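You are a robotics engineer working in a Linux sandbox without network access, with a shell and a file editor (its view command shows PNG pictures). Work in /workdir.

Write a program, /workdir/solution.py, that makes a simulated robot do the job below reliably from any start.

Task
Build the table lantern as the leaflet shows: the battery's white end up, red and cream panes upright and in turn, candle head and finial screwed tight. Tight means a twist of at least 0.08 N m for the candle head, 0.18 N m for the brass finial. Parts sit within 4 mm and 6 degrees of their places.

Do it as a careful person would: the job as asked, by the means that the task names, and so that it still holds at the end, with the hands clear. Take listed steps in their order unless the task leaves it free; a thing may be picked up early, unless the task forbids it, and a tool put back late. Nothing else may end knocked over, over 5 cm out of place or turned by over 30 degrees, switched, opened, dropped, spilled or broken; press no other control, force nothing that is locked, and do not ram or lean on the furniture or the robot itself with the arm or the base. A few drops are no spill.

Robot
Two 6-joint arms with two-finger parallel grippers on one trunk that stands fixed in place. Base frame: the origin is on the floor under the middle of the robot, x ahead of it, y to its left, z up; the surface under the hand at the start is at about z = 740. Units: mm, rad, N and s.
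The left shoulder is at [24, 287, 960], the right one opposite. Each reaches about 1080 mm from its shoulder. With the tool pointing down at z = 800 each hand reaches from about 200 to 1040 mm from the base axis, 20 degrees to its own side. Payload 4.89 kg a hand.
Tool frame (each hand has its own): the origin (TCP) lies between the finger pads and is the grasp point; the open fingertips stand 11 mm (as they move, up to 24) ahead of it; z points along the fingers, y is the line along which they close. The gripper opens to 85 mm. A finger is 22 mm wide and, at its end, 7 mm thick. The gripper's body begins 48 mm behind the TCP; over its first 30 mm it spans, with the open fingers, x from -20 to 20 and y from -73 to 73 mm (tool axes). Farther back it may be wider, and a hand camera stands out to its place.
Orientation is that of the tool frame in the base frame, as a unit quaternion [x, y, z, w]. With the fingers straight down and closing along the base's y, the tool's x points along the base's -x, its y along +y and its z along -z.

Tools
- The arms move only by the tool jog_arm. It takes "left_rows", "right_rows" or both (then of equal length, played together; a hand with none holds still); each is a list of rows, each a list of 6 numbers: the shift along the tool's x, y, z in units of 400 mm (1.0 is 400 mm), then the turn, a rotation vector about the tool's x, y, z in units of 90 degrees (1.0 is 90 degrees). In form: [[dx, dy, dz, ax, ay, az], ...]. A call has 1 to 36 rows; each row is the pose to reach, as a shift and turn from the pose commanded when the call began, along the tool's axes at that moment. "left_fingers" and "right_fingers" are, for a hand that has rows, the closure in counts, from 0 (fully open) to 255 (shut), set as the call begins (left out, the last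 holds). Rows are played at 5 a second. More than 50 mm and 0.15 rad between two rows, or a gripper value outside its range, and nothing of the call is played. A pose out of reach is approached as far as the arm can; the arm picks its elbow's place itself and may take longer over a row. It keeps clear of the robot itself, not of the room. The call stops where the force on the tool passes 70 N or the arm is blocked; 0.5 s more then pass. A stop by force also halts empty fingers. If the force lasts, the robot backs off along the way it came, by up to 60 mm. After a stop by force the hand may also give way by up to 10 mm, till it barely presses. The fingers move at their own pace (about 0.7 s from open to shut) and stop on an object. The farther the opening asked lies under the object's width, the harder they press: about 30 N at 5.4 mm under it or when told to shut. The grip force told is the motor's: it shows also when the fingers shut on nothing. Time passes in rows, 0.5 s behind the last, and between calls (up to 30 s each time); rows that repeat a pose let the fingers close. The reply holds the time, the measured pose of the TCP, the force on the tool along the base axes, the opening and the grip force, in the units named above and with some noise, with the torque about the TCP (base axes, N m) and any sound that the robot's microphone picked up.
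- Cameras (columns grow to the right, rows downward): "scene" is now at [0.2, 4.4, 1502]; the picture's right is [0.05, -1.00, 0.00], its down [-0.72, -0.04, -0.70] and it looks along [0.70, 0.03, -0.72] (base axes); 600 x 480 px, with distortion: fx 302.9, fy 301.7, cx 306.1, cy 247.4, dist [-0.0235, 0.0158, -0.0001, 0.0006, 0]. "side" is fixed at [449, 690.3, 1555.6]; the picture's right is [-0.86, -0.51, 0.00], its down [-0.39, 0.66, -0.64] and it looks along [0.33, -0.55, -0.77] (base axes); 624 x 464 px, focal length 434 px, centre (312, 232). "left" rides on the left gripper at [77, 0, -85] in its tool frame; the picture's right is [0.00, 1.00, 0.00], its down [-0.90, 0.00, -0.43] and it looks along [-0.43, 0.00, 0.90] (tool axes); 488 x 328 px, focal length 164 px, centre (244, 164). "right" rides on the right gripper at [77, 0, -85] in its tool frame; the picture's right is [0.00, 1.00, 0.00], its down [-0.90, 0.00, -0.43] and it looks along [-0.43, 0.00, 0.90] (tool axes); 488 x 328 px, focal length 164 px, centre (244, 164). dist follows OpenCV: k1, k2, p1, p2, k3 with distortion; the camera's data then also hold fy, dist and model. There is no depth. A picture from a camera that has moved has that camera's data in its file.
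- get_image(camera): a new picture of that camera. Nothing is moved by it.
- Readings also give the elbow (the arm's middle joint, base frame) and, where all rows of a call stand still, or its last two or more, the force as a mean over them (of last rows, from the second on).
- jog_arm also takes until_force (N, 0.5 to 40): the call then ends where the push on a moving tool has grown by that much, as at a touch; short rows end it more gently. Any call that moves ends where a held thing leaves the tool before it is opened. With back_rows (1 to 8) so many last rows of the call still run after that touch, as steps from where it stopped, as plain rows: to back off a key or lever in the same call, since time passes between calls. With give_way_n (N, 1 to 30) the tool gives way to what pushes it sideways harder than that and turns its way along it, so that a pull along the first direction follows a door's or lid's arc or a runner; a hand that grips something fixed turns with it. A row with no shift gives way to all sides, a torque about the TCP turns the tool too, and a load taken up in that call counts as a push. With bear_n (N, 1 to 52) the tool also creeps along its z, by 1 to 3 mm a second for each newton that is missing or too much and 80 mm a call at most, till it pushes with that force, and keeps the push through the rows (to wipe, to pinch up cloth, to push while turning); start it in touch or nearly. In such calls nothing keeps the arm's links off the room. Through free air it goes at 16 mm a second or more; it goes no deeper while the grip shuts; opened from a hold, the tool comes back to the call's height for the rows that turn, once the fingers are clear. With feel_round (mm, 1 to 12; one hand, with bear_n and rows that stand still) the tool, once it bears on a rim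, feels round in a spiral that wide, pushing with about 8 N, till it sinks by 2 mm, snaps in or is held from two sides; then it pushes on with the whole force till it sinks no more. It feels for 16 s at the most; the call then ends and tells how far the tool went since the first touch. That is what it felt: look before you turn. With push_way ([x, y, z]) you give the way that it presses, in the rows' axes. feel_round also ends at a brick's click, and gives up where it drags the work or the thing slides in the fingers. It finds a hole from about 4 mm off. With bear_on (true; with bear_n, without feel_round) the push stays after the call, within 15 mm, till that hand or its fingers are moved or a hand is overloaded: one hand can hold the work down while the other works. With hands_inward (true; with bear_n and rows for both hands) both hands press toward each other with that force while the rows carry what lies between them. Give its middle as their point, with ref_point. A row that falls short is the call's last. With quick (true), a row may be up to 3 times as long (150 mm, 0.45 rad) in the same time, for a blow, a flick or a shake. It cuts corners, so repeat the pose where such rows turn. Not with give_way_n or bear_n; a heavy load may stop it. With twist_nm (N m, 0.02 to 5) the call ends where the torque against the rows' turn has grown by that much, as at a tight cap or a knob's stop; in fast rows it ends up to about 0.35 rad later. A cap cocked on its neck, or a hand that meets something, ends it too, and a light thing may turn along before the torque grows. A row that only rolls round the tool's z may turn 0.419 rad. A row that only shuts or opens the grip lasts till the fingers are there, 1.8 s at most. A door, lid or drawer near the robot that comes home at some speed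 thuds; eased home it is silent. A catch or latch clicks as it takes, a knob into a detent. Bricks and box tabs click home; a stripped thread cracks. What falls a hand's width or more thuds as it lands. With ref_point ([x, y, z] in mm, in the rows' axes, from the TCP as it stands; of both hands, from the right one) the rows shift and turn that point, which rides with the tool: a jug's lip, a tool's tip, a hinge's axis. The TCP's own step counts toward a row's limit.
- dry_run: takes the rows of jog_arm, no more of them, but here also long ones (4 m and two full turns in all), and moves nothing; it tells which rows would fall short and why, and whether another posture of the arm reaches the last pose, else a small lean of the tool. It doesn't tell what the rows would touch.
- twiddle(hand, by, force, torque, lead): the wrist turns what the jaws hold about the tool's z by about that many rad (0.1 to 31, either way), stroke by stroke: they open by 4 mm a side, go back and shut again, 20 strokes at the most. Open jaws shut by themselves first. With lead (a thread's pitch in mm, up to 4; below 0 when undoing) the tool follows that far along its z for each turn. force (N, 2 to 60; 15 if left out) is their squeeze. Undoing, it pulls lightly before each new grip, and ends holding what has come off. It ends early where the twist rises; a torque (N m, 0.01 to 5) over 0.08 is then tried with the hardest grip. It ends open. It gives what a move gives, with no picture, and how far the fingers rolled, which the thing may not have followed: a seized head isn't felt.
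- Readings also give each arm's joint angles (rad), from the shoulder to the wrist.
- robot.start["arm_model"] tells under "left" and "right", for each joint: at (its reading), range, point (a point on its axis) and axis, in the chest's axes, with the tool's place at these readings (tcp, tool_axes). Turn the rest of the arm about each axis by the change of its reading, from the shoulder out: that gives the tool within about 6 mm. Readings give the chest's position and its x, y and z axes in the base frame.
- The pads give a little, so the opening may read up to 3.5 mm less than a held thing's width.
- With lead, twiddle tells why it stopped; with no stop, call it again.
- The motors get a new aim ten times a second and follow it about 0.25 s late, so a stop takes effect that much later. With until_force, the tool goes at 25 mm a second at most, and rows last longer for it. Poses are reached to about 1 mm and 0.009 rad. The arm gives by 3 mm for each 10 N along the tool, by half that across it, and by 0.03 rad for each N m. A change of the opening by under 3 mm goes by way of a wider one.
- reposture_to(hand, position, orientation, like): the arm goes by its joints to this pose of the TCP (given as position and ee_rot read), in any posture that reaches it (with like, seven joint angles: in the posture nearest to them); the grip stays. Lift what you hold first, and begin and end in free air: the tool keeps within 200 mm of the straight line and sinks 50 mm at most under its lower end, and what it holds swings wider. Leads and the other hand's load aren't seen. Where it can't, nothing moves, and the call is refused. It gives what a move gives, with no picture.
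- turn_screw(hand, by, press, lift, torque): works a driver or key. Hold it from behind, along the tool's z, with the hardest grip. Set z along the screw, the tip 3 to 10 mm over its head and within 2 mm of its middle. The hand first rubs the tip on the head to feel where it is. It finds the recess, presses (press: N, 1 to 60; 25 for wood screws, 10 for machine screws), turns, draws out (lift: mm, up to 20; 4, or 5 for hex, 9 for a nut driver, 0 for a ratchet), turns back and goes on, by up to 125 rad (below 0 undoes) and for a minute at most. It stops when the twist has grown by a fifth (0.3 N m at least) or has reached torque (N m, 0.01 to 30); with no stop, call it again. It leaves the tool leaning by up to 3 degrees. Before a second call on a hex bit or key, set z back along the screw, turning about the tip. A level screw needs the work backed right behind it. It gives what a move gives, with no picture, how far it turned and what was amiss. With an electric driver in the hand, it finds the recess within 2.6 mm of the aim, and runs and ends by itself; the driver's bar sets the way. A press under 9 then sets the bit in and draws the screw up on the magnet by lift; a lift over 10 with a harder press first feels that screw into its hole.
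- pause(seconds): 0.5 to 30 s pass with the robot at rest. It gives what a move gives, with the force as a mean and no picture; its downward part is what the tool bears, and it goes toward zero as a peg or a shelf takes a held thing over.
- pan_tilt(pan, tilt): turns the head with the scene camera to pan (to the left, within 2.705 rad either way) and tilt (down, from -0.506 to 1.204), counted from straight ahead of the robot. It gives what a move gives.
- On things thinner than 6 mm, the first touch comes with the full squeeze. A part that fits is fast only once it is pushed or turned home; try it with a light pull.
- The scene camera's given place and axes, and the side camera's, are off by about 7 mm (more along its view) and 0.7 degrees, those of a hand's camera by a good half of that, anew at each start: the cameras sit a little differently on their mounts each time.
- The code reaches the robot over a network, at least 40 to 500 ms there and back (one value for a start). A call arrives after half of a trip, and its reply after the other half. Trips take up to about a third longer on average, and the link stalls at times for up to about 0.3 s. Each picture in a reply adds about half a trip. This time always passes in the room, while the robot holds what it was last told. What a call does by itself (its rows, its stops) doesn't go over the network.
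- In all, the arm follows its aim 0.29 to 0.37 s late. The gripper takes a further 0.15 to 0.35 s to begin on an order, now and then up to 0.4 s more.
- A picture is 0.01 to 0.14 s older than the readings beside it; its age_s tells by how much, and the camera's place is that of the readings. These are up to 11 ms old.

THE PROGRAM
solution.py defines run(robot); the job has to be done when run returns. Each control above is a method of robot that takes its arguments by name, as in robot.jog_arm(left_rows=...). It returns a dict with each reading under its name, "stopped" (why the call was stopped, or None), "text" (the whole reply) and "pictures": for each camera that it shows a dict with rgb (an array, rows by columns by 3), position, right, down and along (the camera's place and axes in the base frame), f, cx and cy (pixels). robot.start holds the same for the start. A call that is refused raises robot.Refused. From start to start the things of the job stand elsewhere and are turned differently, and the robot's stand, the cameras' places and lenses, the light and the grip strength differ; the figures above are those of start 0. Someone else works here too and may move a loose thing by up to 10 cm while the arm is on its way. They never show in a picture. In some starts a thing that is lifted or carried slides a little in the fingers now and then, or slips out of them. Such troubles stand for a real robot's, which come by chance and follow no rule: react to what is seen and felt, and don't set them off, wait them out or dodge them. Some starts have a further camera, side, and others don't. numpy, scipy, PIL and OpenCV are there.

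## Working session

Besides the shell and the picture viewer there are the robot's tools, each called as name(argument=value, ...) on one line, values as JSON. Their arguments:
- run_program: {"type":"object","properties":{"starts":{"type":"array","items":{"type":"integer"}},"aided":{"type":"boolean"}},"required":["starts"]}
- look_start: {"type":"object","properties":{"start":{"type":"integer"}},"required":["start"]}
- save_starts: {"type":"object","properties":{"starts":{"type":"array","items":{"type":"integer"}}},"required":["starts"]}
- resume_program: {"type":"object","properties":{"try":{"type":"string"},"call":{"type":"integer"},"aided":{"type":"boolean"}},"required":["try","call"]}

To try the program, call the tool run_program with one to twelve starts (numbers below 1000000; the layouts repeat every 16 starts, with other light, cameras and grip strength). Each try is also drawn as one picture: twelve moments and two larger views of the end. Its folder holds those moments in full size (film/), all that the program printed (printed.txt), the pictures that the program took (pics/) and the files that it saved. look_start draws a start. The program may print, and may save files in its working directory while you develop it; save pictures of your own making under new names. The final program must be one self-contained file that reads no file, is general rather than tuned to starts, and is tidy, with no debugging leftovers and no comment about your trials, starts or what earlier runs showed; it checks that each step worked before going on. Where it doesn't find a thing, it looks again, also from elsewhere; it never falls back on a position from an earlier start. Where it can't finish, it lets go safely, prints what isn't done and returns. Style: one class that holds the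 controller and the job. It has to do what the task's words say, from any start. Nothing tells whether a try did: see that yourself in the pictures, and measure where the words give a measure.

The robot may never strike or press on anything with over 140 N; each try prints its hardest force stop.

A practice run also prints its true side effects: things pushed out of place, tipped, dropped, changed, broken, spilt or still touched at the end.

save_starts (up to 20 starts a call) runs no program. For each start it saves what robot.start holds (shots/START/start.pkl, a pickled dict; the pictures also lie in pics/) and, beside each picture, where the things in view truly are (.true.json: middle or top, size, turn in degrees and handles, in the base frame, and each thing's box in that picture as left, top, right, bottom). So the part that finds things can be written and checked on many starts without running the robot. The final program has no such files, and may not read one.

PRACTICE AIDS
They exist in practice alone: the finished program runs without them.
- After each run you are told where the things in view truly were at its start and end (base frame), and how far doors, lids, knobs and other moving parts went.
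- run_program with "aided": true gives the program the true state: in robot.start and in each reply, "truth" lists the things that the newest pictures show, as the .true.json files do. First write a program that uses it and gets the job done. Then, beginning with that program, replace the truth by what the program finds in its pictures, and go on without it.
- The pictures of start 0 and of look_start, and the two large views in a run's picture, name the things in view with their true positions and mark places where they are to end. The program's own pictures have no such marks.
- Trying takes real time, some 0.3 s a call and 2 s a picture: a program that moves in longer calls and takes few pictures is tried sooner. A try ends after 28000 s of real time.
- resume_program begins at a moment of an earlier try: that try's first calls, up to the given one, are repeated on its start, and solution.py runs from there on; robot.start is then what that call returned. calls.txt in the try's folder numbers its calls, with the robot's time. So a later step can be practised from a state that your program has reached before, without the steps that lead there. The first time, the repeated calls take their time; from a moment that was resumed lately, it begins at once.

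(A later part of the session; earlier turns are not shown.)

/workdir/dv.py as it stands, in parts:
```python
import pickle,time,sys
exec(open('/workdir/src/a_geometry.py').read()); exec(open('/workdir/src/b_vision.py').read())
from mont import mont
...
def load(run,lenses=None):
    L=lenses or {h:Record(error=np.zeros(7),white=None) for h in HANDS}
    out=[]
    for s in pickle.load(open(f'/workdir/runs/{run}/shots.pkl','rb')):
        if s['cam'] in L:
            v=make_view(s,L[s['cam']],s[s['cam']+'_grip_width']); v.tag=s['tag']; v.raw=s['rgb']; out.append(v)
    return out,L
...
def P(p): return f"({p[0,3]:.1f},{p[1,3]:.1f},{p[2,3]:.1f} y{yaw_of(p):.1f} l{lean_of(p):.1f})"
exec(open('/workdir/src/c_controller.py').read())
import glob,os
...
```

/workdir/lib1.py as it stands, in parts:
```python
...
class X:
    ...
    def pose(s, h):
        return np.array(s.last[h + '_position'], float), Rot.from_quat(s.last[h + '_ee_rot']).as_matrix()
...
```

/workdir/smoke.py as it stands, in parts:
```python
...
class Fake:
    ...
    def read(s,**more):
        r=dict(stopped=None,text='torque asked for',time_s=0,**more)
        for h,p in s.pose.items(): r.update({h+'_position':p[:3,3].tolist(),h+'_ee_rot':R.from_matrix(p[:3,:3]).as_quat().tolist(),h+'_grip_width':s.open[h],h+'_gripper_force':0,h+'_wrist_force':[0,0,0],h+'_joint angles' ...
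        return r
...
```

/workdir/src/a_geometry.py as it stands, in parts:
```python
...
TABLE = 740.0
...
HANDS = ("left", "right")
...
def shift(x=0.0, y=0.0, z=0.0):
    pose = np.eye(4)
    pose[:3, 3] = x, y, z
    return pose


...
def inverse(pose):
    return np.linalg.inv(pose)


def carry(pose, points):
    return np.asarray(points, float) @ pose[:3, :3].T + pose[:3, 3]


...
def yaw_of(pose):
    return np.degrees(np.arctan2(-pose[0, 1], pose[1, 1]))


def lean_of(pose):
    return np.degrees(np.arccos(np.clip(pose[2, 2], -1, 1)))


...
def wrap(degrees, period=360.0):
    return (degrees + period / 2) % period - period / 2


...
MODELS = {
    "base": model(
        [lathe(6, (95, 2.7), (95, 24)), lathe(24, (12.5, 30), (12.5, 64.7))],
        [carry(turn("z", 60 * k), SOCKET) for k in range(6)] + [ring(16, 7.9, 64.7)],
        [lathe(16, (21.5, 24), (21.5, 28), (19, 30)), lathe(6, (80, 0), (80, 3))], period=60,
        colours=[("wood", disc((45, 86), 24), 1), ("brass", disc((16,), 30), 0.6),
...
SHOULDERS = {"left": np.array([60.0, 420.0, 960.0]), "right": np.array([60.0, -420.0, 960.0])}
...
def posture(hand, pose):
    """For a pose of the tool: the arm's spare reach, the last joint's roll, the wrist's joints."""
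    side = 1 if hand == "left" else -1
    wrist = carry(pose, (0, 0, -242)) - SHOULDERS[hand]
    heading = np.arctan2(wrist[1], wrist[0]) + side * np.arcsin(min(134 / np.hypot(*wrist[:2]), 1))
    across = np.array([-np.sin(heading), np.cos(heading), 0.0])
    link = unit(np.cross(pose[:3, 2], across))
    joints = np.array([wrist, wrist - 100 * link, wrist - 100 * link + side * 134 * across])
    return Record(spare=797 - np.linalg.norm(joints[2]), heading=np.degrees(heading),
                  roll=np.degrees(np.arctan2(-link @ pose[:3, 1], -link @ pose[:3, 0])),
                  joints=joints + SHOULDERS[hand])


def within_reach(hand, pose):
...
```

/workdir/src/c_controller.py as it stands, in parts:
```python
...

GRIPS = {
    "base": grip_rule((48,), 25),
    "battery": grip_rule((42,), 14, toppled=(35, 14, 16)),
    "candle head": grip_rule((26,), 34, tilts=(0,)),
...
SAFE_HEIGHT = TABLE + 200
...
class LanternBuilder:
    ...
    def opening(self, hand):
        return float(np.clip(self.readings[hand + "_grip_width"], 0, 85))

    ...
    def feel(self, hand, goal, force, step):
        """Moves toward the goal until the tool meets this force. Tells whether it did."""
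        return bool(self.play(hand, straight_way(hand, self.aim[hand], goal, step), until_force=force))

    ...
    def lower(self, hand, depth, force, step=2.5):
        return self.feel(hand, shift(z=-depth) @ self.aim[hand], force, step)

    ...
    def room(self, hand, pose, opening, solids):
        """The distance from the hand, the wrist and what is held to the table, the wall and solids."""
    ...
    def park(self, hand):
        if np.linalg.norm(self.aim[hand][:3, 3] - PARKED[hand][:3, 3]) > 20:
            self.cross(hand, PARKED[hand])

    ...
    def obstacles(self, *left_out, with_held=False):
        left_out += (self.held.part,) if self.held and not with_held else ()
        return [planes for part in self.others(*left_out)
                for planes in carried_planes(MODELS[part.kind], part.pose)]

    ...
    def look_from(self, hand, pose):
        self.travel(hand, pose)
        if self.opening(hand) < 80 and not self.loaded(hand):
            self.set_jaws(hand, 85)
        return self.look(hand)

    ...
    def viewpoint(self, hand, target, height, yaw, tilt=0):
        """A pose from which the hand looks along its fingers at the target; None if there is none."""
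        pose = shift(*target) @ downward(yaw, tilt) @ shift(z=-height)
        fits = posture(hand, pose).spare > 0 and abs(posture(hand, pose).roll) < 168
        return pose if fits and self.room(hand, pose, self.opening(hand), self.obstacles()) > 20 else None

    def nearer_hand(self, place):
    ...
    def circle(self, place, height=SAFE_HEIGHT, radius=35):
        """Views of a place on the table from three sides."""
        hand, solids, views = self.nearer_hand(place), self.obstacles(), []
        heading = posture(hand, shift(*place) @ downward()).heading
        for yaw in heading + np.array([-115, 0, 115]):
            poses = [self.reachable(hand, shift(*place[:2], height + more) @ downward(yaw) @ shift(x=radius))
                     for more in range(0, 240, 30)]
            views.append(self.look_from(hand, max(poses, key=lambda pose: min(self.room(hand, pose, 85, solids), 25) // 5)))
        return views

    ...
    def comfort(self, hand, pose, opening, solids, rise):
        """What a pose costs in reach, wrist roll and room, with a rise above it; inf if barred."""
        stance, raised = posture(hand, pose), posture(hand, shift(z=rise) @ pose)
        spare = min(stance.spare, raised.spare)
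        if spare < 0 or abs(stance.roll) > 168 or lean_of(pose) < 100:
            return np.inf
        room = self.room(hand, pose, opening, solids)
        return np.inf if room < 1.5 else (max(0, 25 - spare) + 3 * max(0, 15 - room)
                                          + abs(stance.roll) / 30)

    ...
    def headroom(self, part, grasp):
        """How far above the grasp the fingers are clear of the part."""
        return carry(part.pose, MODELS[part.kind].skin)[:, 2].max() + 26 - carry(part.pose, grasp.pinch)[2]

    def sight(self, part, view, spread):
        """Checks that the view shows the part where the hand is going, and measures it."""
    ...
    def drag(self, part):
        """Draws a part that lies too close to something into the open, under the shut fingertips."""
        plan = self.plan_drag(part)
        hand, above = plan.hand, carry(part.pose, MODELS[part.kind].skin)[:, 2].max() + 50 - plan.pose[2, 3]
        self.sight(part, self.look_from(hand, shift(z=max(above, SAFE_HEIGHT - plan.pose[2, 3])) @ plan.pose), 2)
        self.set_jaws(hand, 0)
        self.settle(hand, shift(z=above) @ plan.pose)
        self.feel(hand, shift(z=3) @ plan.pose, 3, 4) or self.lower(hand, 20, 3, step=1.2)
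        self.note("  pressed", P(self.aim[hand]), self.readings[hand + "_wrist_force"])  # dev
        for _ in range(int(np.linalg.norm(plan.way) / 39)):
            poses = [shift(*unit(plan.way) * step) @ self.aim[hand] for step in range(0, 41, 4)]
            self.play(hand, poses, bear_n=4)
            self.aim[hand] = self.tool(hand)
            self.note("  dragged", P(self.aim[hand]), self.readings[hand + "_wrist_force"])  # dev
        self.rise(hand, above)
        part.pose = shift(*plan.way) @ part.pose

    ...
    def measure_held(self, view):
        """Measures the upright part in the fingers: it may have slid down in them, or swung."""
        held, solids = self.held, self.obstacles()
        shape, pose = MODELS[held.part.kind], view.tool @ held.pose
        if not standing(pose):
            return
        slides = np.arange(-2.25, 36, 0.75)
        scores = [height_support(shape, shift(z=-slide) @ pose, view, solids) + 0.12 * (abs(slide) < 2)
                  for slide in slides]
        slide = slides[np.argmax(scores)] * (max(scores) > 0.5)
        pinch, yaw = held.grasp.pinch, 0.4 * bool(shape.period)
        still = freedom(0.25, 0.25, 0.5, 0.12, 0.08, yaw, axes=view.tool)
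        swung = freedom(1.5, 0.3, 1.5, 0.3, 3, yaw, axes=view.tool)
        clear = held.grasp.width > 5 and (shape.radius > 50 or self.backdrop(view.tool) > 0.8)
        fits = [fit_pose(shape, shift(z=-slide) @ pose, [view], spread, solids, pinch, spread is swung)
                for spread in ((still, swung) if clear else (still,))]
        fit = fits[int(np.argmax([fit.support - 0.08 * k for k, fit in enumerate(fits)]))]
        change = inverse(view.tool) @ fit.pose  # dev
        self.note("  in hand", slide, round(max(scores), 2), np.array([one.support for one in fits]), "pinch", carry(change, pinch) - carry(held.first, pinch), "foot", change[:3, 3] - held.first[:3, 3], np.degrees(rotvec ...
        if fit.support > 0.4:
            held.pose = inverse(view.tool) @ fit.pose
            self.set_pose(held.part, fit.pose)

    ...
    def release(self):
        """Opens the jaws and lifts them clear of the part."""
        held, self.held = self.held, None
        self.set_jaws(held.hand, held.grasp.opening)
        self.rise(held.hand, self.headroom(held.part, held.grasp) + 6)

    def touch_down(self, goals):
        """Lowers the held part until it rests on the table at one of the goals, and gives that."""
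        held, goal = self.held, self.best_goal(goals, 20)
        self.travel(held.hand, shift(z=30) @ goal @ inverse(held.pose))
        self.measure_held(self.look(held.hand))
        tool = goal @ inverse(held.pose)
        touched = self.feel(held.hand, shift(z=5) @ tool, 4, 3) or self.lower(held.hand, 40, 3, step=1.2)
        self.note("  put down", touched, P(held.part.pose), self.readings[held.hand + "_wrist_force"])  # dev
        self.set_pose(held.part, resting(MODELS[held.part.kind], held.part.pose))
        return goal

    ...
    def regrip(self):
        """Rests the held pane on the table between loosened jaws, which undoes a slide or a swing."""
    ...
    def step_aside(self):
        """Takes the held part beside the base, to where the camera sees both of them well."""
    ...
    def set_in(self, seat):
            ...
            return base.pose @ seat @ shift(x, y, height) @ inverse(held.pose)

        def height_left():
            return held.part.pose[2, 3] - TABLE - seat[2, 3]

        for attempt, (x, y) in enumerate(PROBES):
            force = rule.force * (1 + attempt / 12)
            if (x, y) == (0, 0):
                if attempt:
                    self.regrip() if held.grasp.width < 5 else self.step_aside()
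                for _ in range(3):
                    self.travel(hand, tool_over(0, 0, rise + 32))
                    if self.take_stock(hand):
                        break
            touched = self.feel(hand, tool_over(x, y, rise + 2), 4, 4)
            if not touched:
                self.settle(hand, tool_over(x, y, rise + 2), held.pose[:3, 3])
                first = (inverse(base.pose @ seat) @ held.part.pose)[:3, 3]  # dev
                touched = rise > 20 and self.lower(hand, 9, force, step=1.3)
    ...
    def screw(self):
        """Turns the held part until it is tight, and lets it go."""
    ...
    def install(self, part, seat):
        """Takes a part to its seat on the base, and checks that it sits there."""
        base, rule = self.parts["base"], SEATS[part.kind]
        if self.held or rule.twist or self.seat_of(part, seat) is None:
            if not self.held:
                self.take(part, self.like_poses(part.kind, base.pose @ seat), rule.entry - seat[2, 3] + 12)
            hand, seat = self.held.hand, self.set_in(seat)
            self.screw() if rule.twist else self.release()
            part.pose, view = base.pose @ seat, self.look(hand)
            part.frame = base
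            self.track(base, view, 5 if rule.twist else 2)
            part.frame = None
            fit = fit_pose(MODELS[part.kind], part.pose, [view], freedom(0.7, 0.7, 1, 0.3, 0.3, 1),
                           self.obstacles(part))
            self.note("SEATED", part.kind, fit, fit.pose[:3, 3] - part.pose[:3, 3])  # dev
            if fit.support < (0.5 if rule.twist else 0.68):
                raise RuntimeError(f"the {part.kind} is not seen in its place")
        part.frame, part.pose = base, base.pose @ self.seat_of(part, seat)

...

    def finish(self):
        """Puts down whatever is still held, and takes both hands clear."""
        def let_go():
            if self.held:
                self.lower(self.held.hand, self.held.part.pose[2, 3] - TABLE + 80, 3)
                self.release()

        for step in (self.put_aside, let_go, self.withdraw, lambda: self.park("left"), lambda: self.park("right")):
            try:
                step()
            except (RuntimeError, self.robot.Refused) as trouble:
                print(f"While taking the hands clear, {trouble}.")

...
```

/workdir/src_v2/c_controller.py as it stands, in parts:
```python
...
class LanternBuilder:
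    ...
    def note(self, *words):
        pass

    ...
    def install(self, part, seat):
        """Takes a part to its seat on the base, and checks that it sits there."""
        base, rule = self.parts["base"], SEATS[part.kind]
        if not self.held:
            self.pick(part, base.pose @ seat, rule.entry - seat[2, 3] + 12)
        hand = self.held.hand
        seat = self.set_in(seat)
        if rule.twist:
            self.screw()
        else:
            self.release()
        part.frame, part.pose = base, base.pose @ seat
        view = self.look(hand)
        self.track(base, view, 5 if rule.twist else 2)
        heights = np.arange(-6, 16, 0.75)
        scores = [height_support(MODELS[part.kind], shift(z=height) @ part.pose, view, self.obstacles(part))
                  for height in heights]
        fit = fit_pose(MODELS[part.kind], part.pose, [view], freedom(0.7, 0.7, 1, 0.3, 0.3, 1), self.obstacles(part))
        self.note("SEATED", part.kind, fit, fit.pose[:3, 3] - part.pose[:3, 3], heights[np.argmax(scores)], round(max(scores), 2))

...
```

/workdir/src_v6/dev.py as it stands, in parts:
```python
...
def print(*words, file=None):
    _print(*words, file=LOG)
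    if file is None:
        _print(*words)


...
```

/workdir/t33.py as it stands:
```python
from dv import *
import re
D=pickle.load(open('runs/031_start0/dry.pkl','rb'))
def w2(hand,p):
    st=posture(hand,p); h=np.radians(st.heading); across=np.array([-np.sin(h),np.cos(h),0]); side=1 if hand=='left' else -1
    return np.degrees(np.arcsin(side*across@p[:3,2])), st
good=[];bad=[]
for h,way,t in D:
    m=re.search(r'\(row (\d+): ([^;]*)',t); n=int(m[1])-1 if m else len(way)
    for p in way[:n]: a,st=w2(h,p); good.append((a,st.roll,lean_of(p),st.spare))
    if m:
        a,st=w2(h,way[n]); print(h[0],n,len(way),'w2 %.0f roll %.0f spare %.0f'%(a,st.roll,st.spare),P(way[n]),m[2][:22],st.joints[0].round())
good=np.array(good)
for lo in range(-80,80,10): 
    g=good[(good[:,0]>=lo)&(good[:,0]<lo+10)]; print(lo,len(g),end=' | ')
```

```bash
cd /workdir; export OMP_NUM_THREADS=1 OPENBLAS_NUM_THREADS=1; python3 t33.py | tail -50; cat src/b_vision.py
```

```text
l 18 28 w2 61 roll 79 spare 314 (637.5,446.9,1019.8 y79.9 l118.7) the arm would meet the [ 600.  238. 1136.]
l 22 34 w2 59 roll -101 spare 163 (748.1,234.2,1084.1 y-116.5 l120.5) the arm would meet the [ 655.   48. 1207.]
l 15 22 w2 59 roll 76 spare 245 (688.7,170.2,919.5 y55.0 l120.1) the arm would meet the [ 569.   -1. 1041.]
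r 27 34 w2 15 roll 153 spare 323 (559.3,-16.2,967.3 y-177.9 l149.1) joint 6 at its end (1  [ 435.  -21. 1175.]
l 23 30 w2 58 roll -104 spare 423 (501.4,300.2,1037.4 y-121.7 l121.0) the arm would meet the [ 392.  124. 1162.]
r 15 24 w2 61 roll -77 spare 305 (624.7,-215.1,993.8 y-56.4 l118.8) the arm would meet the [ 507.  -38. 1110.]
r 16 28 w2 57 roll -73 spare 234 (739.2,-325.6,967.3 y-66.9 l121.3) the arm would meet the [ 658. -135. 1093.]
r 22 36 w2 58 roll 103 spare 202 (704.9,-290.7,1122.8 y114.6 l121.4) the arm would meet the [ 619. -103. 1249.]
r 23 30 w2 61 roll 100 spare 397 (552.9,-314.5,978.3 y115.6 l118.3) the arm would meet the [ 461. -122. 1093.]
r 13 22 w2 58 roll -58 spare 319 (619.3,-144.7,979.3 y-40.8 l118.3) the arm would meet the [ 458.   -5. 1094.]
r 14 22 w2 60 roll -61 spare 286 (574.6,-9.4,892.6 y-30.6 l116.9) the arm would meet the [ 389.  100. 1002.]
r 15 25 w2 60 roll -82 spare 349 (586.1,-215.9,897.7 y-57.1 l119.5) the arm would meet the [ 472.  -39. 1017.]
l 23 31 w2 74 roll -80 spare 402 (542.7,357.8,947.7 y-106.3 l105.9) the arm would meet the [ 477.  134. 1014.]
r 23 34 w2 63 roll 95 spare 416 (503.5,-288.1,1017.8 y119.2 l116.7) the arm would meet the [ 398.  -99. 1126.]
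r 16 24 w2 63 roll -40 spare 301 (676.8,-309.8,1109.3 y-51.7 l108.2) the arm would meet the [ 535. -129. 1185.]
r 12 20 w2 59 roll -75 spare 355 (502.6,-62.3,917.2 y-35.8 l120.5) the arm would meet the [ 333.   60. 1040.]
r 17 27 w2 59 roll -71 spare 371 (552.1,-410.2,1103.1 y-70.8 l119.3) the arm would meet the [ 483. -211. 1222.]
l 26 35 w2 60 roll -102 spare 165 (607.3,-27.8,1104.6 y-141.4 l119.6) the arm would meet the [ 443. -159. 1224.]
r 29 35 w2 14 roll 161 spare 436 (544.5,-130.7,955.1 y-180.0 l141.1) joint 6 at its end (1  [ 392. -131. 1143.]
r 26 33 w2 -8 roll -159 spare 513 (529.6,-438.8,875.3 y179.5 l158.5) joint 6 at its end (1  [ 441. -438. 1100.]
r 24 34 w2 66 roll 98 spare 52 (806.1,-58.3,1091.2 y125.2 l113.9) the arm would meet the [ 679.  122. 1189.]
l 28 36 w2 20 roll -152 spare 267 (617.7,-57.4,891.7 y177.3 l142.6) joint 6 at its end (1  [ 471.  -50. 1084.]
l 22 29 w2 70 roll -80 spare 82 (858.7,378.3,945.2 y-96.1 l109.9) the arm would meet the [ 835.  152. 1028.]
l 14 23 w2 60 roll 47 spare 284 (682.3,177.2,990.8 y42.1 l113.2) the arm would meet the [ 517.   28. 1086.]
l 16 24 w2 65 roll 46 spare 339 (651.3,290.5,975.5 y52.7 l108.5) the arm would meet the [ 512.  108. 1052.]
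r 17 26 w2 61 roll -56 spare 277 (699.1,-397.8,1089.3 y-65.3 l114.3) the arm would meet the [ 607. -197. 1189.]
l 23 35 w2 58 roll -107 spare 369 (592.7,284.4,959.8 y-120.5 l120.6) the arm would meet the [ 487.  105. 1083.]
l 17 27 w2 58 roll 61 spare 332 (668.1,463.1,954.0 y72.4 l119.1) the arm would meet the [ 604.  262. 1072.]
r 15 24 w2 59 roll -64 spare 286 (686.4,-230.2,908.1 y-53.7 l118.4) the arm would meet the [ 560.  -59. 1023.]
r 14 23 w2 59 roll -78 spare 250 (611.7,-136.4,1090.9 y-49.7 l120.1) the arm would meet the [ 476.   23. 1212.]
l 15 23 w2 61 roll 64 spare 245 (713.2,221.2,1001.3 y54.4 l116.2) the arm would meet the [ 587.   45. 1108.]
l 17 24 w2 58 roll 68 spare 178 (771.3,330.5,1093.7 y65.9 l119.7) the arm would meet the [ 686.  139. 1214.]
l 16 24 w2 59 roll 46 spare 128 (868.6,287.3,1041.5 y54.6 l113.6) the arm would meet the [ 740.  107. 1138.]
l 14 20 w2 57 roll 61 spare 331 (594.2,140.8,992.4 y40.7 l119.5) the arm would meet the [ 434.    3. 1111.]
l 26 34 w2 57 roll -107 spare 362 (512.7,77.1,881.6 y-143.1 l121.6) the arm would meet the [ 348.  -47. 1009.]
l 17 23 w2 56 roll 70 spare 78 (811.9,9.3,878.1 y45.7 l121.8) the arm would meet the [ 668. -138. 1006.]
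r 22 33 w2 62 roll 102 spare 316 (615.7,-363.2,1072.8 y109.6 l117.8) the arm would meet the [ 544. -162. 1186.]
l 29 36 w2 15 roll -165 spare 151 (842.5,11.0,886.5 y177.7 l134.3) joint 6 at its end (1  [ 669.   18. 1055.]
r 22 30 w2 58 roll 113 spare 201 (792.6,-345.5,895.1 y113.4 l119.9) the arm would meet the [ 709. -153. 1016.]
r 17 25 w2 59 roll -44 spare 218 (768.2,-447.2,1120.3 y-64.7 l112.6) the arm would meet the [ 673. -245. 1213.]
l 25 35 w2 61 roll -91 spare 325 (530.0,88.6,914.7 y-133.7 l118.6) the arm would meet the [ 383.  -65. 1031.]
l 15 24 w2 61 roll 87 spare 170 (692.5,103.3,1034.0 y55.8 l119.3) the arm would meet the [ 574.  -71. 1153.]
r 9 18 w2 -38 roll 25 spare 655 (503.1,-406.1,978.8 y6.7 l119.1) the arm would meet the [ 293. -431. 1096.]
-80 43 | -70 282 | -60 534 | -50 1027 | -40 1405 | -30 1873 | -20 2373 | -10 4557 | 0 3060 | 10 1985 | 20 1768 | 30 1041 | 40 718 | 50 445 | 60 119 | 70 1 | 

# ---------------------------------------------------------------- pictures

def make_view(picture, lens, opening):
    """A hand camera's picture. Its lens record holds the corrections that calibration finds."""
    axes = np.array([picture["right"], picture["down"], picture["along"]], float).T
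    told = twist(picture["position"], Rotation.from_matrix(axes).as_rotvec())
    rgb = cv2.GaussianBlur(np.asarray(picture["rgb"], np.float32), (0, 0), 0.6)
    return Record(rgb=rgb, told=told, tool=told @ inverse(CAMERA_MOUNT), lens=lens, f=picture["f"],
                  centre=np.array([picture["cx"], picture["cy"]]) - 0.5, maps=None,
                  gripper=[planes_of(solid) for solid in hand_solids(opening)[:7]])


def camera_of(view):
    return view.told @ twist(view.lens.error[:3], view.lens.error[3:6])


def project(view, points):
    local = carry(inverse(camera_of(view)), points)
    focal = view.f * (1 + view.lens.error[6])
    return focal * local[..., :2] / np.maximum(local[..., 2:], 1.0) + view.centre


def in_picture(view, pixels, border=3):
    size = np.array(view.rgb.shape[1::-1])
    return ((pixels > border) & (pixels < size - 1 - border)).all(axis=-1)


def behind_gripper(view, points, grow):
    to_tool = inverse(view.tool)
    local, eye = carry(to_tool, points), carry(to_tool, camera_of(view)[:3, 3])
    return np.any([hidden(local, eye, planes, grow) for planes in view.gripper], axis=0)


def colour_maps(view):
    """How much each pixel looks like each material, judged against the table's own colour."""
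    if view.maps is not None:
        return view.maps
    rows, columns = np.mgrid[:view.rgb.shape[0]:2, :view.rgb.shape[1]:2]
    rays = np.dstack([(columns - view.centre[0]) / view.f, (rows - view.centre[1]) / view.f,
                      np.ones(rows.shape)])
    covered = behind_gripper(view, carry(camera_of(view), 400 * rays.reshape(-1, 3)), 4)
    covered = cv2.resize(covered.reshape(rows.shape).astype(np.uint8), view.rgb.shape[1::-1])
    if view.lens.white is None:
        grid = np.array(list(itertools.product(range(600, 950, 10), range(-300, 600, 10), [TABLE])))
        pixels = project(view, grid)
        column, row = pixels[in_picture(view, pixels)].astype(int).T
        seen = view.rgb[row, column][covered[row, column] == 0]
        view.lens.white = np.median(seen[seen[:, 1] > 0.85 * np.median(seen[:, 1])], axis=0)
    red, light, blue = np.log((view.rgb + 6) / (view.lens.white + 6)).transpose(2, 0, 1)
    warm, sunny = red - light, light - blue
    table = (ramp(np.abs(warm), 0.1, 0.06) * ramp(np.abs(sunny - 0.05), 0.16, 0.11)
             * ramp(light, -0.8, -0.6) * (1 - covered))
    contrast = light - cv2.blur(light * table, (71, 71)) / (cv2.blur(table, (71, 71)) + 1e-3)
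    plain = ramp(np.abs(warm), 0.14, 0.07)
    wood = np.maximum(ramp(warm - sunny, 0.1, 0.28), ramp(warm, 0.38, 0.55) * ramp(sunny, 0.8, 0.6))
    view.maps = {
        "wood": wood * ramp(warm, 0.02, 0.1),
        "red": ramp(warm, 0.6, 1.0),
        "green": ramp(-warm, 0.15, 0.35) * ramp(sunny, -0.4, -0.25),
        "blue": ramp(-warm - sunny, 0.2, 0.55) * ramp(-sunny, 0.1, 0.22) * ramp(-warm, 0.04, 0.12),
        "brass": ramp(sunny - warm, 0.2, 0.5) * ramp(warm, -0.1, 0),
        "amber": ramp(warm, 0.12, 0.25) * ramp(sunny, 0.3, 0.55),
        "yellow": ramp(sunny, 0.15, 0.35) * ramp(light, -0.7, -0.35),
        "pine": ramp(warm, 0.07, 0.15) * ramp(sunny, 0.04, 0.14) * (1 - wood),
        "white": ramp(contrast, 0.06, 0.22) * plain * ramp(np.abs(sunny + 0.02), 0.2, 0.1),
        "frost": ramp(-contrast, 0.04, 0.16) * plain * ramp(np.abs(sunny + 0.1), 0.16, 0.08)
        * ramp(light, -1.0, -0.8),
        "paper": ramp(-sunny, 0.06, 0.12) * plain * ramp(light, -0.5, -0.25),
        "table": table,
        "open": 1.0 - covered}
    cream = ramp(np.maximum(contrast, light - 0.1), 0.06, 0.2) * plain * ramp(np.abs(sunny - 0.05), 0.2, 0.1)
    painted = np.max([view.maps["red"], view.maps["yellow"], cream], axis=0)
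    view.maps["painted"] = ndimage.grey_closing(painted, size=7)
    view.maps = {name: values.astype(np.float32) for name, values in view.maps.items()}
    return view.maps


def sample(picture, pixels):
    return cv2.remap(picture, pixels.astype(np.float32), None, cv2.INTER_LINEAR)


def without(view, parts):
    """The view with what these parts cover ruled out."""
    maps = dict(colour_maps(view))
    maps["open"] = maps["open"].copy()
    for corners in [carry(part.pose, solid) for part in parts for solid in MODELS[part.kind].solids]:
        depth = carry(inverse(camera_of(view)), corners)[:, 2:] - 20
        ahead = depth[:, 0] > 0
        if ahead.any():
            share = depth[ahead, None] / (depth[ahead, None] - depth[~ahead])
            cuts = corners[ahead, None] * (1 - share) + corners[~ahead] * share
            pixels = project(view, np.r_[corners[ahead], cuts.reshape(-1, 3)])
            cv2.fillConvexPoly(maps["open"], cv2.convexHull(pixels.round().astype(np.int32)), 0.0)
    return Record(**{**vars(view), "maps": maps})


def colour_score(shape, places, axes, views):
    """How well the colours in the views agree with a part at each of these places."""
    score = 0.0
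    for colour, probes, weight in shape.colours:
        points = places[:, None] + probes @ axes[:3, :3].T
        total = count = 0.0
        for view in views:
            maps, pixels = colour_maps(view), project(view, points)
            seen = sample(maps["open"], pixels)
            total += (seen * sample(maps[colour], pixels)).sum(axis=1)
            count += seen.sum(axis=1)
        score += weight * total / np.maximum(count, min(1.5, 0.5 * len(views)) * len(probes))
    return score / sum(weight for _, _, weight in shape.colours if weight > 0)


def colour_candidates(shape, heading, views, allowed, count):
    """The best places on the table for a part turned about so, by colour, as (score, pose)."""
    step = float(np.clip(shape.radius / 8, 4, 14))
    xs, ys = np.arange(440, 1200, step), np.arange(-620, 860, step)
    places = np.stack(np.meshgrid(xs, ys, [TABLE]), axis=-1).reshape(-1, 3)
    places = places[allowed(places)]
    if not len(places):
        return []
    yaws = heading + (np.zeros(1) if not shape.period else np.arange(-30, 30, 7.5)
                      if shape.period == 60 else np.arange(-36, 37, 6))
    scores = np.array([np.concatenate([colour_score(shape, chunk, turn("z", yaw), views) for chunk
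                                       in np.array_split(places, len(places) // 8000 + 1)])
                       for yaw in yaws])
    best, found = scores.max(axis=0), []
    for _ in range(count):
        index = best.argmax()
        place, yaw, score = places[index], yaws[scores[:, index].argmax()], best[index]
        nearby = place + np.mgrid[-3:4, -3:4, :1].reshape(3, -1).T * step / 3
        for angle in yaw + np.arange(-4.5, 5, 1.5) if shape.period else [0]:
            finer = colour_score(shape, nearby, turn("z", angle), views)
            if finer.max() > score:
                place, yaw, score = nearby[finer.argmax()], angle, finer.max()
        found.append((score, upright(*place, yaw)))
        best = np.where(np.linalg.norm(places - place, axis=1) < shape.radius + 25, -9, best)
    return found


def evidence(points, views, materials):
    """How surely the views that can see these points show one of the materials there."""
    total, count = 0.0, 0
    for view in views:
        maps, pixels = colour_maps(view), project(view, points)
        seen = sample(maps["open"], pixels) > 0.5
        shown = sample(np.max([maps[material] for material in materials], axis=0), pixels)
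        total, count = total + seen * shown, count + seen
    return np.where(count > 1, (total / np.maximum(count, 1)) ** 2, 0.3 * np.where(count, total, 0.7))


def looks_score(looks, poses, views):
    """How well the colours in the views agree with a part in each of these poses."""
    return sum(weight * evidence(probes @ poses[:, :3, :3].transpose(0, 2, 1) + poses[:, None, :3, 3],
                                 views, materials).mean(axis=1) for materials, probes, weight in looks)


def toppled_candidates(shape, looks, views, solids, low, high):
    """The poses, however the part may lie, that agree best with the colours between two corners."""
    random, (materials, inside, _) = np.random.default_rng(0), looks[0]
    seeds = np.dstack([random.uniform(low, high, (900, 900, 2)), TABLE + 220 * random.random((900, 900)) ** 2.5])
    seeds = seeds[evidence(seeds, views, materials) > random.uniform(0.35, 0.7, (900, 900))]
    if not len(seeds):
        return []

    def merit(poses):
        lowest = (poses[:, 2, :3] @ np.concatenate(shape.solids).T).min(axis=1) + poses[:, 2, 3] - TABLE
        return looks_score(looks, poses, views) - ramp(-lowest, 4, 12) - 0.1 * ramp(lowest, 3, 10)

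    size = 24000
    angles = np.c_[random.uniform(0, 360, size), random.choice([0, 90, 90, 180], size), np.zeros(size)]
    poses = np.tile(np.eye(4), (size, 1, 1))
    poses[:, :3, :3] = Rotation.from_euler("ZXZ", angles, degrees=True).as_matrix()
    poses[::3, :3, :3] = Rotation.random(size // 3, 0).as_matrix()
    anchors = inside[random.integers(len(inside), size=size), :, None]
    poses[:, :3, 3] = seeds[random.integers(len(seeds), size=size)] - (poses[:, :3, :3] @ anchors)[..., 0]
    poses, centre = poses[np.argsort(-merit(poses))[:200]], shift(z=shape.height / 2)
    for reach in (6, 4, 3, 2, 1.5, 1):
        steps = np.tile(np.eye(4), (len(poses) * 16, 1, 1))
        noise = random.normal(size=(len(steps), 6)) * reach * (np.arange(len(steps)) % 16 > 0)[:, None]
        steps[:, :3, 3] = noise[:, :3]
        steps[:, :3, :3] = Rotation.from_rotvec(noise[:, 3:] * 1.5 / shape.height).as_matrix()
        tries = np.repeat(poses, 16, axis=0) @ centre @ steps @ inverse(centre)
        poses = tries[merit(tries).reshape(-1, 16).argmax(axis=1) + 16 * np.arange(len(poses))]
    scores = merit(poses) - [buried(shape, pose, solids) > 0.35 for pose in poses]
    middles, found = (poses @ centre)[:, :3, 3], []
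    while len(found) < 3 and scores.max() > 0.12:
        best = scores.argmax()
        found.append(poses[best])
        scores[(np.linalg.norm(middles - middles[best], axis=1) < shape.height / 2)
               & (np.abs(poses[:, :3, 2] @ poses[best, :3, 2]) > 0.8)] = 0
    return found


def picture_is_upright(pose, views):
    """Whether a pane in this pose has its blossoms or leaves, which fill the upper half, on top."""
    face, moment = sheet(range(-20, 21, 2), range(14, 112, 2)), 0.0
    for view in views:
        pixels = project(view, carry(pose, face))[None]
        red, green, _ = sample(view.rgb, pixels)[0].T + 10
        seen = sample(colour_maps(view)["open"], pixels)[0] > 0.5
        if seen.mean() > 0.9:
            motif = np.abs(np.log(red / green) - np.median(np.log(red / green)))
            moment += (motif * seen) @ (face[:, 2] - face[:, 2].mean())
    return moment >= 0


GRID = np.mgrid[400:1250:5, -700:950:5, TABLE:TABLE + 1].transpose(1, 2, 3, 0)[:, :, 0]


def on_grid(values, places):
    cells = np.rint((places[..., :2] - GRID[0, 0, :2]) / 5).astype(int)
    cells = np.clip(cells, 0, np.array(values.shape) - 1)
    return values[cells[..., 0], cells[..., 1]]


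def away(place):
    """For each cell of the grid, its level distance from a place."""
    return np.linalg.norm(GRID[..., :2] - place[:2], axis=-1)


def table_corner(views):
    """The near right corner of the table top, from where the views show it bare."""
    seen = np.max([sample(colour_maps(view)["table"], project(view, GRID)) for view in views], axis=0)
    labels = ndimage.label(ndimage.binary_opening(seen > 0.5, np.ones((3, 3))))[0]
    middle = labels[(np.abs(GRID[..., :2] - (780, 100)) < (180, 400)).all(axis=-1)]
    bare = labels == np.bincount(middle[middle > 0]).argmax()
    near = [GRID[column.argmax(), 0, 0] for column in bare.T[np.abs(GRID[0, :, 1]) < 350] if column.any()]
    right = [GRID[0, row.argmax(), 1] for row in bare[np.abs(GRID[:, 0, 0] - 800) < 170] if row.any()]
    return np.array([np.percentile(near, 30), np.median(right)])


def depth_inside(cells):
    """For each cell of the grid, how far it lies inside a region; below 0 outside."""
    return 5 * (ndimage.distance_transform_edt(cells) - ndimage.distance_transform_edt(~cells))


# ---------------------------------------------------------------- fitting models to edges

def visible_edges(shape, pose, view, others):
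    """The model's edge samples that this view shows: points, pixels, and normals in the picture."""
    eye = camera_of(view)[:3, 3]
    own_eye = carry(inverse(pose), eye)
    one = ((own_eye - shape.points) * shape.one).sum(axis=1) > 0
    other = ((own_eye - shape.points) * shape.other).sum(axis=1) > 0
    bend = (shape.one * shape.other).sum(axis=1)
    chosen = np.flatnonzero((one != other) | (one & other & ((bend < 0.8) | (bend > 0.9999))))
    for planes in shape.planes:
        chosen = chosen[~hidden(shape.points[chosen], own_eye, planes, -0.4)]
    points = carry(pose, shape.points[chosen])
    keep = in_picture(view, project(view, points)) & ~behind_gripper(view, points, 2.5)
    for planes in others:
        keep[keep] = ~hidden(points[keep], eye, planes, 0.3)
    chosen, points = chosen[keep], points[keep]
    pixels = project(view, points)
    along = project(view, points + shape.tangents[chosen] @ pose[:3, :3].T) - pixels
    return Record(view=view, points=points, pixels=pixels, normals=unit(along)[:, ::-1] * (-1, 1),
                  weight=np.minimum(np.linalg.norm(along, axis=1) * 1.6, 1.0)
                  * np.where((one != other)[chosen], 1.0, 0.5))


def edge_profiles(edges, reach):
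    """Edge strength across each sample: offsets in pixels, raw slope, and a share from 0 to 1."""
    offsets = np.arange(-reach - 0.5, reach + 0.51, 0.25)
    across = edges.pixels[:, None] + edges.normals[:, None] * offsets[:, None]
    along = edges.normals[:, None, ::-1] * (1, -1)
    colour = np.mean([cv2.remap(edges.view.rgb, (across + k * along).astype(np.float32), None,
                                cv2.INTER_CUBIC, borderMode=cv2.BORDER_REPLICATE)
                      for k in (-1, 0, 1)], axis=0)
    slope = np.linalg.norm(colour[:, 4:] - colour[:, :-4], axis=2)
    relative = (slope / (colour[:, 2:-2].mean(axis=2) + 30)) ** 2
    return offsets[2:-2], slope, relative / (relative + 0.09 ** 2)


def edge_offsets(edges, reach):
    """Where the picture's edge lies from each sample, in pixels, and how clear it is."""
    offsets, slope, share = edge_profiles(edges, reach + 0.5)
    peaks = (slope[:, 1:-1] >= slope[:, :-2]) & (slope[:, 1:-1] > slope[:, 2:])
    liking = peaks * slope[:, 1:-1] * np.exp(-(offsets[1:-1] / reach) ** 2)
    rows, best = np.arange(len(slope)), liking.argmax(axis=1) + 1
    before, peak, after = (slope[rows, best + k] for k in (-1, 0, 1))
    between = 0.5 * (before - after) / np.minimum(before - 2 * peak + after, -1e-6)
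    return offsets[best] + 0.25 * np.clip(between, -1, 1), share[rows, best] * peaks.any(axis=1)


def edge_weights(edges, offsets, share, reach):
    return edges.weight * share / (1 + (offsets / (0.3 * reach)) ** 2) / 0.6 ** 2


def edge_jacobians(edges, pivot):
    """How the samples move across their edges with the part's pose and with the lens error."""
    view, camera = edges.view, camera_of(edges.view)
    local = carry(inverse(camera), edges.points)
    outward = ((edges.pixels - view.centre) * edges.normals).sum(axis=1, keepdims=True)
    slope = np.c_[view.f * edges.normals, -outward] / local[:, 2:]
    world = slope @ camera[:3, :3].T
    return (np.c_[world, np.cross(edges.points - pivot, world)],
            np.c_[-slope, np.cross(slope, local), outward])


def freedom(x=0.0, y=0.0, z=0.0, roll=0.0, pitch=0.0, yaw=0.0, axes=np.eye(4)):
    """How far a pose may be off along and about some axes, as a matrix of standard steps."""
    spread = np.r_[x, y, z, np.radians([roll, pitch, yaw])]
    return np.kron(np.eye(2), axes[:3, :3]) * spread


def search_pose(shape, pose, views, spread, pivot, others, random):
    """The pose within the spread at which the model's edges meet the most edges in the views."""
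    sets = [visible_edges(shape, pose, view, others) for view in views]
    sets = [edges for edges in sets if len(edges.points)]
    if not sets:
        return np.zeros(6)
    moves = np.concatenate([edge_jacobians(edges, pivot)[0] for edges in sets]) @ spread
    reach = float(np.clip(np.ceil(2.5 * np.linalg.norm(moves, axis=1).max()), 2, 30))
    share = np.concatenate([edge_profiles(edges, reach)[2] * 1.5 * edges.weight[:, None]
                            for edges in sets])
    share = (share - 0.7 * ndimage.uniform_filter1d(share, 21, axis=1)) / len(share)
    tries, rows = np.zeros((1, 6)), np.arange(len(share))
    for scale, count in ((1.1, 2500), (0.3, 800), (0.1, 400)):
        tries = np.r_[tries, tries[random.integers(len(tries), size=count)]
                      + random.normal(size=(count, 6)) * scale * spread.any(axis=0)]
        columns = np.clip(np.rint((tries @ moves.T + reach) * 4).astype(int), 0, share.shape[1] - 1)
        scores = share[rows, columns].sum(axis=1) - 0.004 * (tries ** 2).sum(axis=1)
        tries = tries[np.argsort(-scores)[:12]]
    return spread @ tries[0]


def edges_met(edges, offsets, share):
    return (edges.weight * ramp(share, 0.1, 0.4) * ramp(np.abs(offsets), 1.3, 0.6)).sum()


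def height_support(shape, pose, view, others):
    """Of the model's edges that tell its height, the share that the view shows at this pose."""
    edges = visible_edges(shape, pose, view, others)
    if not len(edges.points):
        return 0.0
    edges.weight = edges.weight * edge_jacobians(edges, pose[:3, 3])[0][:, 2] ** 2
    return edges_met(edges, *edge_offsets(edges, 1.5)) / (edges.weight.sum() + 1)


def fit_pose(shape, pose, views, spread, others=(), pivot=(0, 0, 0), search=True):
    """Fits a model to the views. Gives the pose, the share of its edges found, and its doubt."""
    random = np.random.default_rng(0)
    pivot, step = carry(pose, pivot), np.zeros(6)
    for scale in (1.0, 0.35) if search else ():
        step += search_pose(shape, nudged(pose, step, pivot), views, spread * scale,
                            pivot + step[:3], others, random)
    amount, support, seen = np.linalg.pinv(spread) @ step, 0.0, 0
    for reach in (2.5, 2.0, 1.5, 1.5):
        step = spread @ amount
        normal, pull, found, total = np.eye(6), -amount, 0.0, 0.0
        for view in views:
            edges = visible_edges(shape, nudged(pose, step, pivot), view, others)
            if len(edges.points):
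                offsets, share = edge_offsets(edges, reach)
                moves = edge_jacobians(edges, pivot + step[:3])[0] @ spread
                weights = edge_weights(edges, offsets, share, reach)
                normal += moves.T @ (moves * weights[:, None])
                pull += moves.T @ (offsets * weights)
                found += edges_met(edges, offsets, share)
                total += edges.weight.sum()
        amount = amount + np.linalg.solve(normal, pull)
        support, seen = found / max(total, 6.0), total
    return Record(pose=nudged(pose, spread @ amount, pivot), support=support, seen=seen,
                  doubt=spread @ np.linalg.solve(normal, spread.T))


def sureness(fit):
    """A fit's support, counted for less where few edges were in sight."""
    return fit.support * fit.seen / (fit.seen + 20)


def calibrate(shape, pose, views, others):
    """Adjusts the lenses' errors and a part's place together to fit the views; gives the place."""
    lenses = list({id(view.lens): view.lens for view in views}.values())
    stiffness = np.tile(np.array([3, 3, 3, 0.006, 0.006, 0.006, 0.01]) ** -2.0, len(lenses))
    for reach in (7, 6, 5, 4, 4, 3, 3, 2.5, 2, 2, 1.5, 1.5, 1.5):
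        normal = np.diag(np.r_[stiffness, 0.01, 0.01, 100])
        pull = np.r_[-stiffness * np.concatenate([lens.error for lens in lenses]), 0, 0, 0]
        for view in views:
            edges = visible_edges(shape, pose, view, others)
            if len(edges.points):
                offsets, share = edge_offsets(edges, reach)
                by_pose, by_lens = edge_jacobians(edges, pose[:3, 3])
                moves = np.hstack([by_lens * (lens is view.lens) for lens in lenses]
                                  + [by_pose[:, (0, 1, 5)]])
                weights = edge_weights(edges, offsets, share, reach)
                normal += moves.T @ (moves * weights[:, None])
                pull += moves.T @ (offsets * weights)
        *changes, x, y, yaw = np.linalg.solve(normal, pull)
        for lens, change in zip(lenses, np.reshape(changes, (-1, 7))):
            lens.error = lens.error + change
        pose = nudged(pose, np.array([x, y, 0, 0, 0, yaw]), pose[:3, 3])
    return pose
```

```bash
cd /workdir; export OMP_NUM_THREADS=1 OPENBLAS_NUM_THREADS=1; cat > t34.py <<'E'
from dv import *
import re
D=pickle.load(open('runs/031_start0/dry.pkl','rb'))
for h,way,t in D:
    if 'joint 6' in t:
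        print(h,t[:600]); print([ (round(posture(h,p).roll),round(yaw_of(p))) for p in way[::2]], round(posture(h,way[-1]).roll), P(way[-1]))
S=pickle.load(open('shots/0/start.pkl','rb'))
for j in S['arm_model']['left']['joints'] if 'joints' in S['arm_model']['left'] else [S['arm_model']['left']]: print(j)
E
python3 t34.py
```

```text
right right hand would fall short: row 28, 29, 30, 31, 32, 33, 34 (row 28: joint 6 at its end (1 is at the shoulder); short by 2.0 mm and 0.489 rad; another posture of the arm reaches the last pose)
[(39, 2), (45, 14), (51, 27), (57, 41), (63, 55), (70, 68), (76, 82), (84, 96), (93, 109), (102, 123), (113, 137), (124, 150), (136, 164), (149, 178), (155, -176), (155, -176), (155, -176)] 155 (560.9,-9.6,885.4 y-175.6 l148.7)
right right hand would fall short: row 30, 31, 32, 33, 34, 35 (row 30: joint 6 at its end (1 is at the shoulder); short by 2.0 mm and 0.367 rad; another posture of the arm reaches the last pose)
[(39, 2), (45, 13), (52, 26), (58, 39), (65, 51), (71, 64), (78, 77), (86, 90), (94, 103), (103, 116), (114, 129), (125, 141), (137, 154), (149, 167), (159, 178), (161, -180), (161, -180), (161, -180)] 161 (544.5,-130.7,875.1 y-180.0 l141.1)
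right right hand would fall short: row 27, 28, 29, 30, 31, 32, 33 (row 27: joint 6 at its end (1 is at the shoulder); short by 3.0 mm and 0.401 rad; another posture of the arm reaches the last pose)
[(35, -2), (22, -14), (6, -28), (-9, -42), (-23, -56), (-37, -70), (-51, -84), (-65, -98), (-79, -113), (-94, -127), (-110, -141), (-126, -155), (-144, -169), (-159, 179), (-162, 177), (-162, 177), (-162, 177)] -162 (530.9,-437.4,792.1 y177.1 l158.2)
left left hand would fall short: row 29, 30, 31, 32, 33, 34, 35, 36 (row 29: joint 6 at its end (1 is at the shoulder); short by 3.0 mm and 0.524 rad; another posture of the arm reaches the last pose)
[(-39, -2), (-43, -13), (-48, -26), (-53, -39), (-58, -52), (-63, -65), (-69, -78), (-76, -91), (-84, -104), (-93, -117), (-103, -131), (-115, -144), (-127, -157), (-140, -170), (-152, 177), (-158, 171), (-158, 171), (-158, 171)] -158 (624.4,-78.8,803.5 y170.8 l141.2)
left left hand would fall short: row 30, 31, 32, 33, 34, 35, 36 (row 30: joint 6 at its end (1 is at the shoulder); short by 1.0 mm and 0.314 rad; another posture of the arm reaches the last pose)
[(-39, -2), (-42, -13), (-47, -25), (-52, -38), (-57, -51), (-64, -64), (-71, -76), (-79, -89), (-88, -102), (-98, -114), (-110, -127), (-123, -140), (-137, -153), (-150, -165), (-162, -178), (-167, 176), (-167, 176), (-167, 176)] -167 (847.3,4.9,803.8 y175.6 l133.7)
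{'at': [0.26093, 0.10193, 0.0, 1.60308, 1.70501, 1.5708, 0.26093], 'range': [[-2.96706, 2.96706], [-1.65806, 1.95477], [0.0, 0.0], [0.03491, 2.86234], [-1.15192, 4.76475], [-2.96706, 2.96706], [-3.05433, 3.05433]], 'point': [[60.0, 420.0, 0.0], [24.4, 286.7, 0.0], [24.4, 286.7, 0.0], [100.0, 402.1, 422.8], [475.3, 301.9, 370.3], [442.5, 179.2, 370.3], [539.2, 153.4, 270.3]], 'axis': [[0.0, 0.0, -1.0], [0.2579, 0.9662, 0.0], [0.0, 0.0, 0.0], [0.2579, 0.9662, 0.0], [-0.2579, -0.9662, 0.0], [0.9662, -0.2579, 0.0], [0.0, 0.0001, 1.0]], 'slides': [False, False, False, False, False, False, False], 'tcp': [539.2, 153.4, 128.3], 'tool_axes': [[-1.0, 0.0, 0.0], [0.0, 1.0, -0.0001], [0.0, -0.0001, -1.0]]}
```

```bash
cd /workdir; cp -r src src_v7; python3 - <<'E'
import re
def sub(path, old, new):
    s=open(path).read(); assert s.count(old)==1,(s.count(old),old); open(path,'w').write(s.replace(old,new))
A,B,C='src/a_geometry.py','src/b_vision.py','src/c_controller.py'
sub(A,'''"""For a pose of the tool: the arm's spare reach, the last joint's roll, the wrist's joints."""''',
'''"""For a pose of the tool: the arm's spare reach and the wrist's roll, bend and joints."""''')
sub(A,'''                  joints=joints + SHOULDERS[hand])

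''','''                  bend=np.degrees(np.arcsin(np.clip(side * across @ pose[:3, 2], -1, 1))),
                  joints=joints + SHOULDERS[hand])


def attainable(hand, pose):
    """Whether the arm reaches the pose with its wrist neither rolled nor bent too far."""
    stance = posture(hand, pose)
    return stance.spare >= 0 and abs(stance.roll) < 168 and stance.bend < 51

''')
sub(C,'''        fits = posture(hand, pose).spare > 0 and abs(posture(hand, pose).roll) < 168
        return pose if fits and self.room(hand, pose, self.opening(hand), self.obstacles()) > 20 else None
''','''        if attainable(hand, pose) and self.room(hand, pose, self.opening(hand), self.obstacles()) > 20:
            return pose
        return None
''')
sub(C,'''        stance, raised = posture(hand, pose), posture(hand, shift(z=rise) @ pose)
        spare = min(stance.spare, raised.spare)
        if spare < 0 or abs(stance.roll) > 168 or lean_of(pose) < 100:
            return np.inf
''','''        stance = posture(hand, pose)
        spare = min(stance.spare, posture(hand, shift(z=rise) @ pose).spare)
        if spare < 0 or not attainable(hand, pose) or lean_of(pose) < 100:
            return np.inf
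''')
sub(C,'''            views.append(self.look_from(hand, max(poses, key=lambda pose: min(self.room(hand, pose, 85, solids), 25) // 5)))
''','''            rooms = [min(self.room(hand, pose, 85, solids), 25) // 5 for pose in poses]
            views.append(self.look_from(hand, poses[int(np.argmax(rooms))]))
''')
sub(C,'''        hand, above = plan.hand, carry(part.pose, MODELS[part.kind].skin)[:, 2].max() + 50 - plan.pose[2, 3]
        self.sight(part, self.look_from(hand, shift(z=max(above, SAFE_HEIGHT - plan.pose[2, 3])) @ plan.pose), 2)
''','''        hand, above = plan.hand, top_of(part) + 50 - plan.pose[2, 3]
        lookout = shift(z=max(above, SAFE_HEIGHT - plan.pose[2, 3])) @ plan.pose
        self.sight(part, self.look_from(hand, lookout), 2)
''')
sub(C,'''        self.feel(hand, shift(z=3) @ plan.pose, 3, 4) or self.lower(hand, 20, 3, step=1.2)
''','''        if not self.feel(hand, shift(z=3) @ plan.pose, 3, 4):
            self.lower(hand, 20, 3, step=1.2)
''')
sub(C,'''        return carry(part.pose, MODELS[part.kind].skin)[:, 2].max() + 26 - carry(part.pose, grasp.pinch)[2]
''','''        return top_of(part) + 26 - carry(part.pose, grasp.pinch)[2]
''')
sub(C,'''

GRIPS = {''','''

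def top_of(part):
    return carry(part.pose, MODELS[part.kind].skin)[:, 2].max()


GRIPS = {''')
sub(C,'''        touched = self.feel(held.hand, shift(z=5) @ tool, 4, 3) or self.lower(held.hand, 40, 3, step=1.2)
        self.note("  put down", touched, P''','''        if not self.feel(held.hand, shift(z=5) @ tool, 4, 3):
            self.lower(held.hand, 40, 3, step=1.2)
        self.note("  put down", P''')
sub(C,'''                if attempt:
                    self.regrip() if held.grasp.width < 5 else self.step_aside()
''','''                if attempt and held.grasp.width < 5:
                    self.regrip()
                elif attempt:
                    self.step_aside()
''')
sub(C,'''            self.screw() if rule.twist else self.release()
''','''            if rule.twist:
                self.screw()
            else:
                self.release()
''')
sub(C,'''    def finish(self):
        """Puts down whatever is still held, and takes both hands clear."""
        def let_go():
            if self.held:
                self.lower(self.held.hand, self.held.part.pose[2, 3] - TABLE + 80, 3)
                self.release()

        for step in (self.put_aside, let_go, self.withdraw, lambda: self.park("left"), lambda: self.park("right")):
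''','''    def let_go(self):
        """Lowers what is still held until it meets something, and leaves it there."""
        if self.held:
            self.lower(self.held.hand, self.held.part.pose[2, 3] - TABLE + 80, 3)
            self.release()

    def finish(self):
        """Puts down whatever is still held, and takes both hands clear."""
        parking = [functools.partial(self.park, hand) for hand in HANDS]
        for step in (self.put_aside, self.let_go, self.withdraw, *parking):
''')
sub(C,'''        held, solids = self.held, self.obstacles()
        self.held = None
        costs = [min(self.comfort(held.hand, pose @ inverse(held.pose), held.grasp.opening, solids, rise), 500)
                 - min(posture(held.hand, pose @ inverse(held.pose)).spare, 0)
                 + abs(wrap(yaw_of(pose @ inverse(held.pose)) - yaw_of(self.aim[held.hand]))) / 60 for pose in goals]
        self.held = held
''','''        held, solids = self.held, self.obstacles()
        hand, self.held = held.hand, None
        costs = [min(self.comfort(hand, tool, held.grasp.opening, solids, rise), 500)
                 - min(posture(hand, tool).spare, 0) + abs(wrap(yaw_of(tool) - yaw_of(self.aim[hand]))) / 60
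                 for tool in np.array(goals) @ inverse(held.pose)]
        self.held = held
''')
E
python3 build.py final; awk 'length>110{print FILENAME": "FNR": "length": "$0}' solution.py; wc -l solution.py; awk 'length>100' solution.py | wc -l
```

```text
solution.py: 616: 113:     seeds = np.dstack([random.uniform(low, high, (900, 900, 2)), TABLE + 220 * random.random((900, 900)) ** 2.5])
solution.py: 1329: 111:             low, high = (np.clip(place[:2] + way, top.min(axis=0), top.max(axis=0)) for way in (-reach, reach))
solution.py: 1362: 112:                 if fit.merit > 0.5 and all(np.linalg.norm((place - other)[:2]) > 60 for other in seen + places):
solution.py: 1776: 112:                 reply = self.call("twiddle", hand=held.hand, by=25, force=15, torque=rule.twist, lead=rule.lead)
1961 solution.py
90
```

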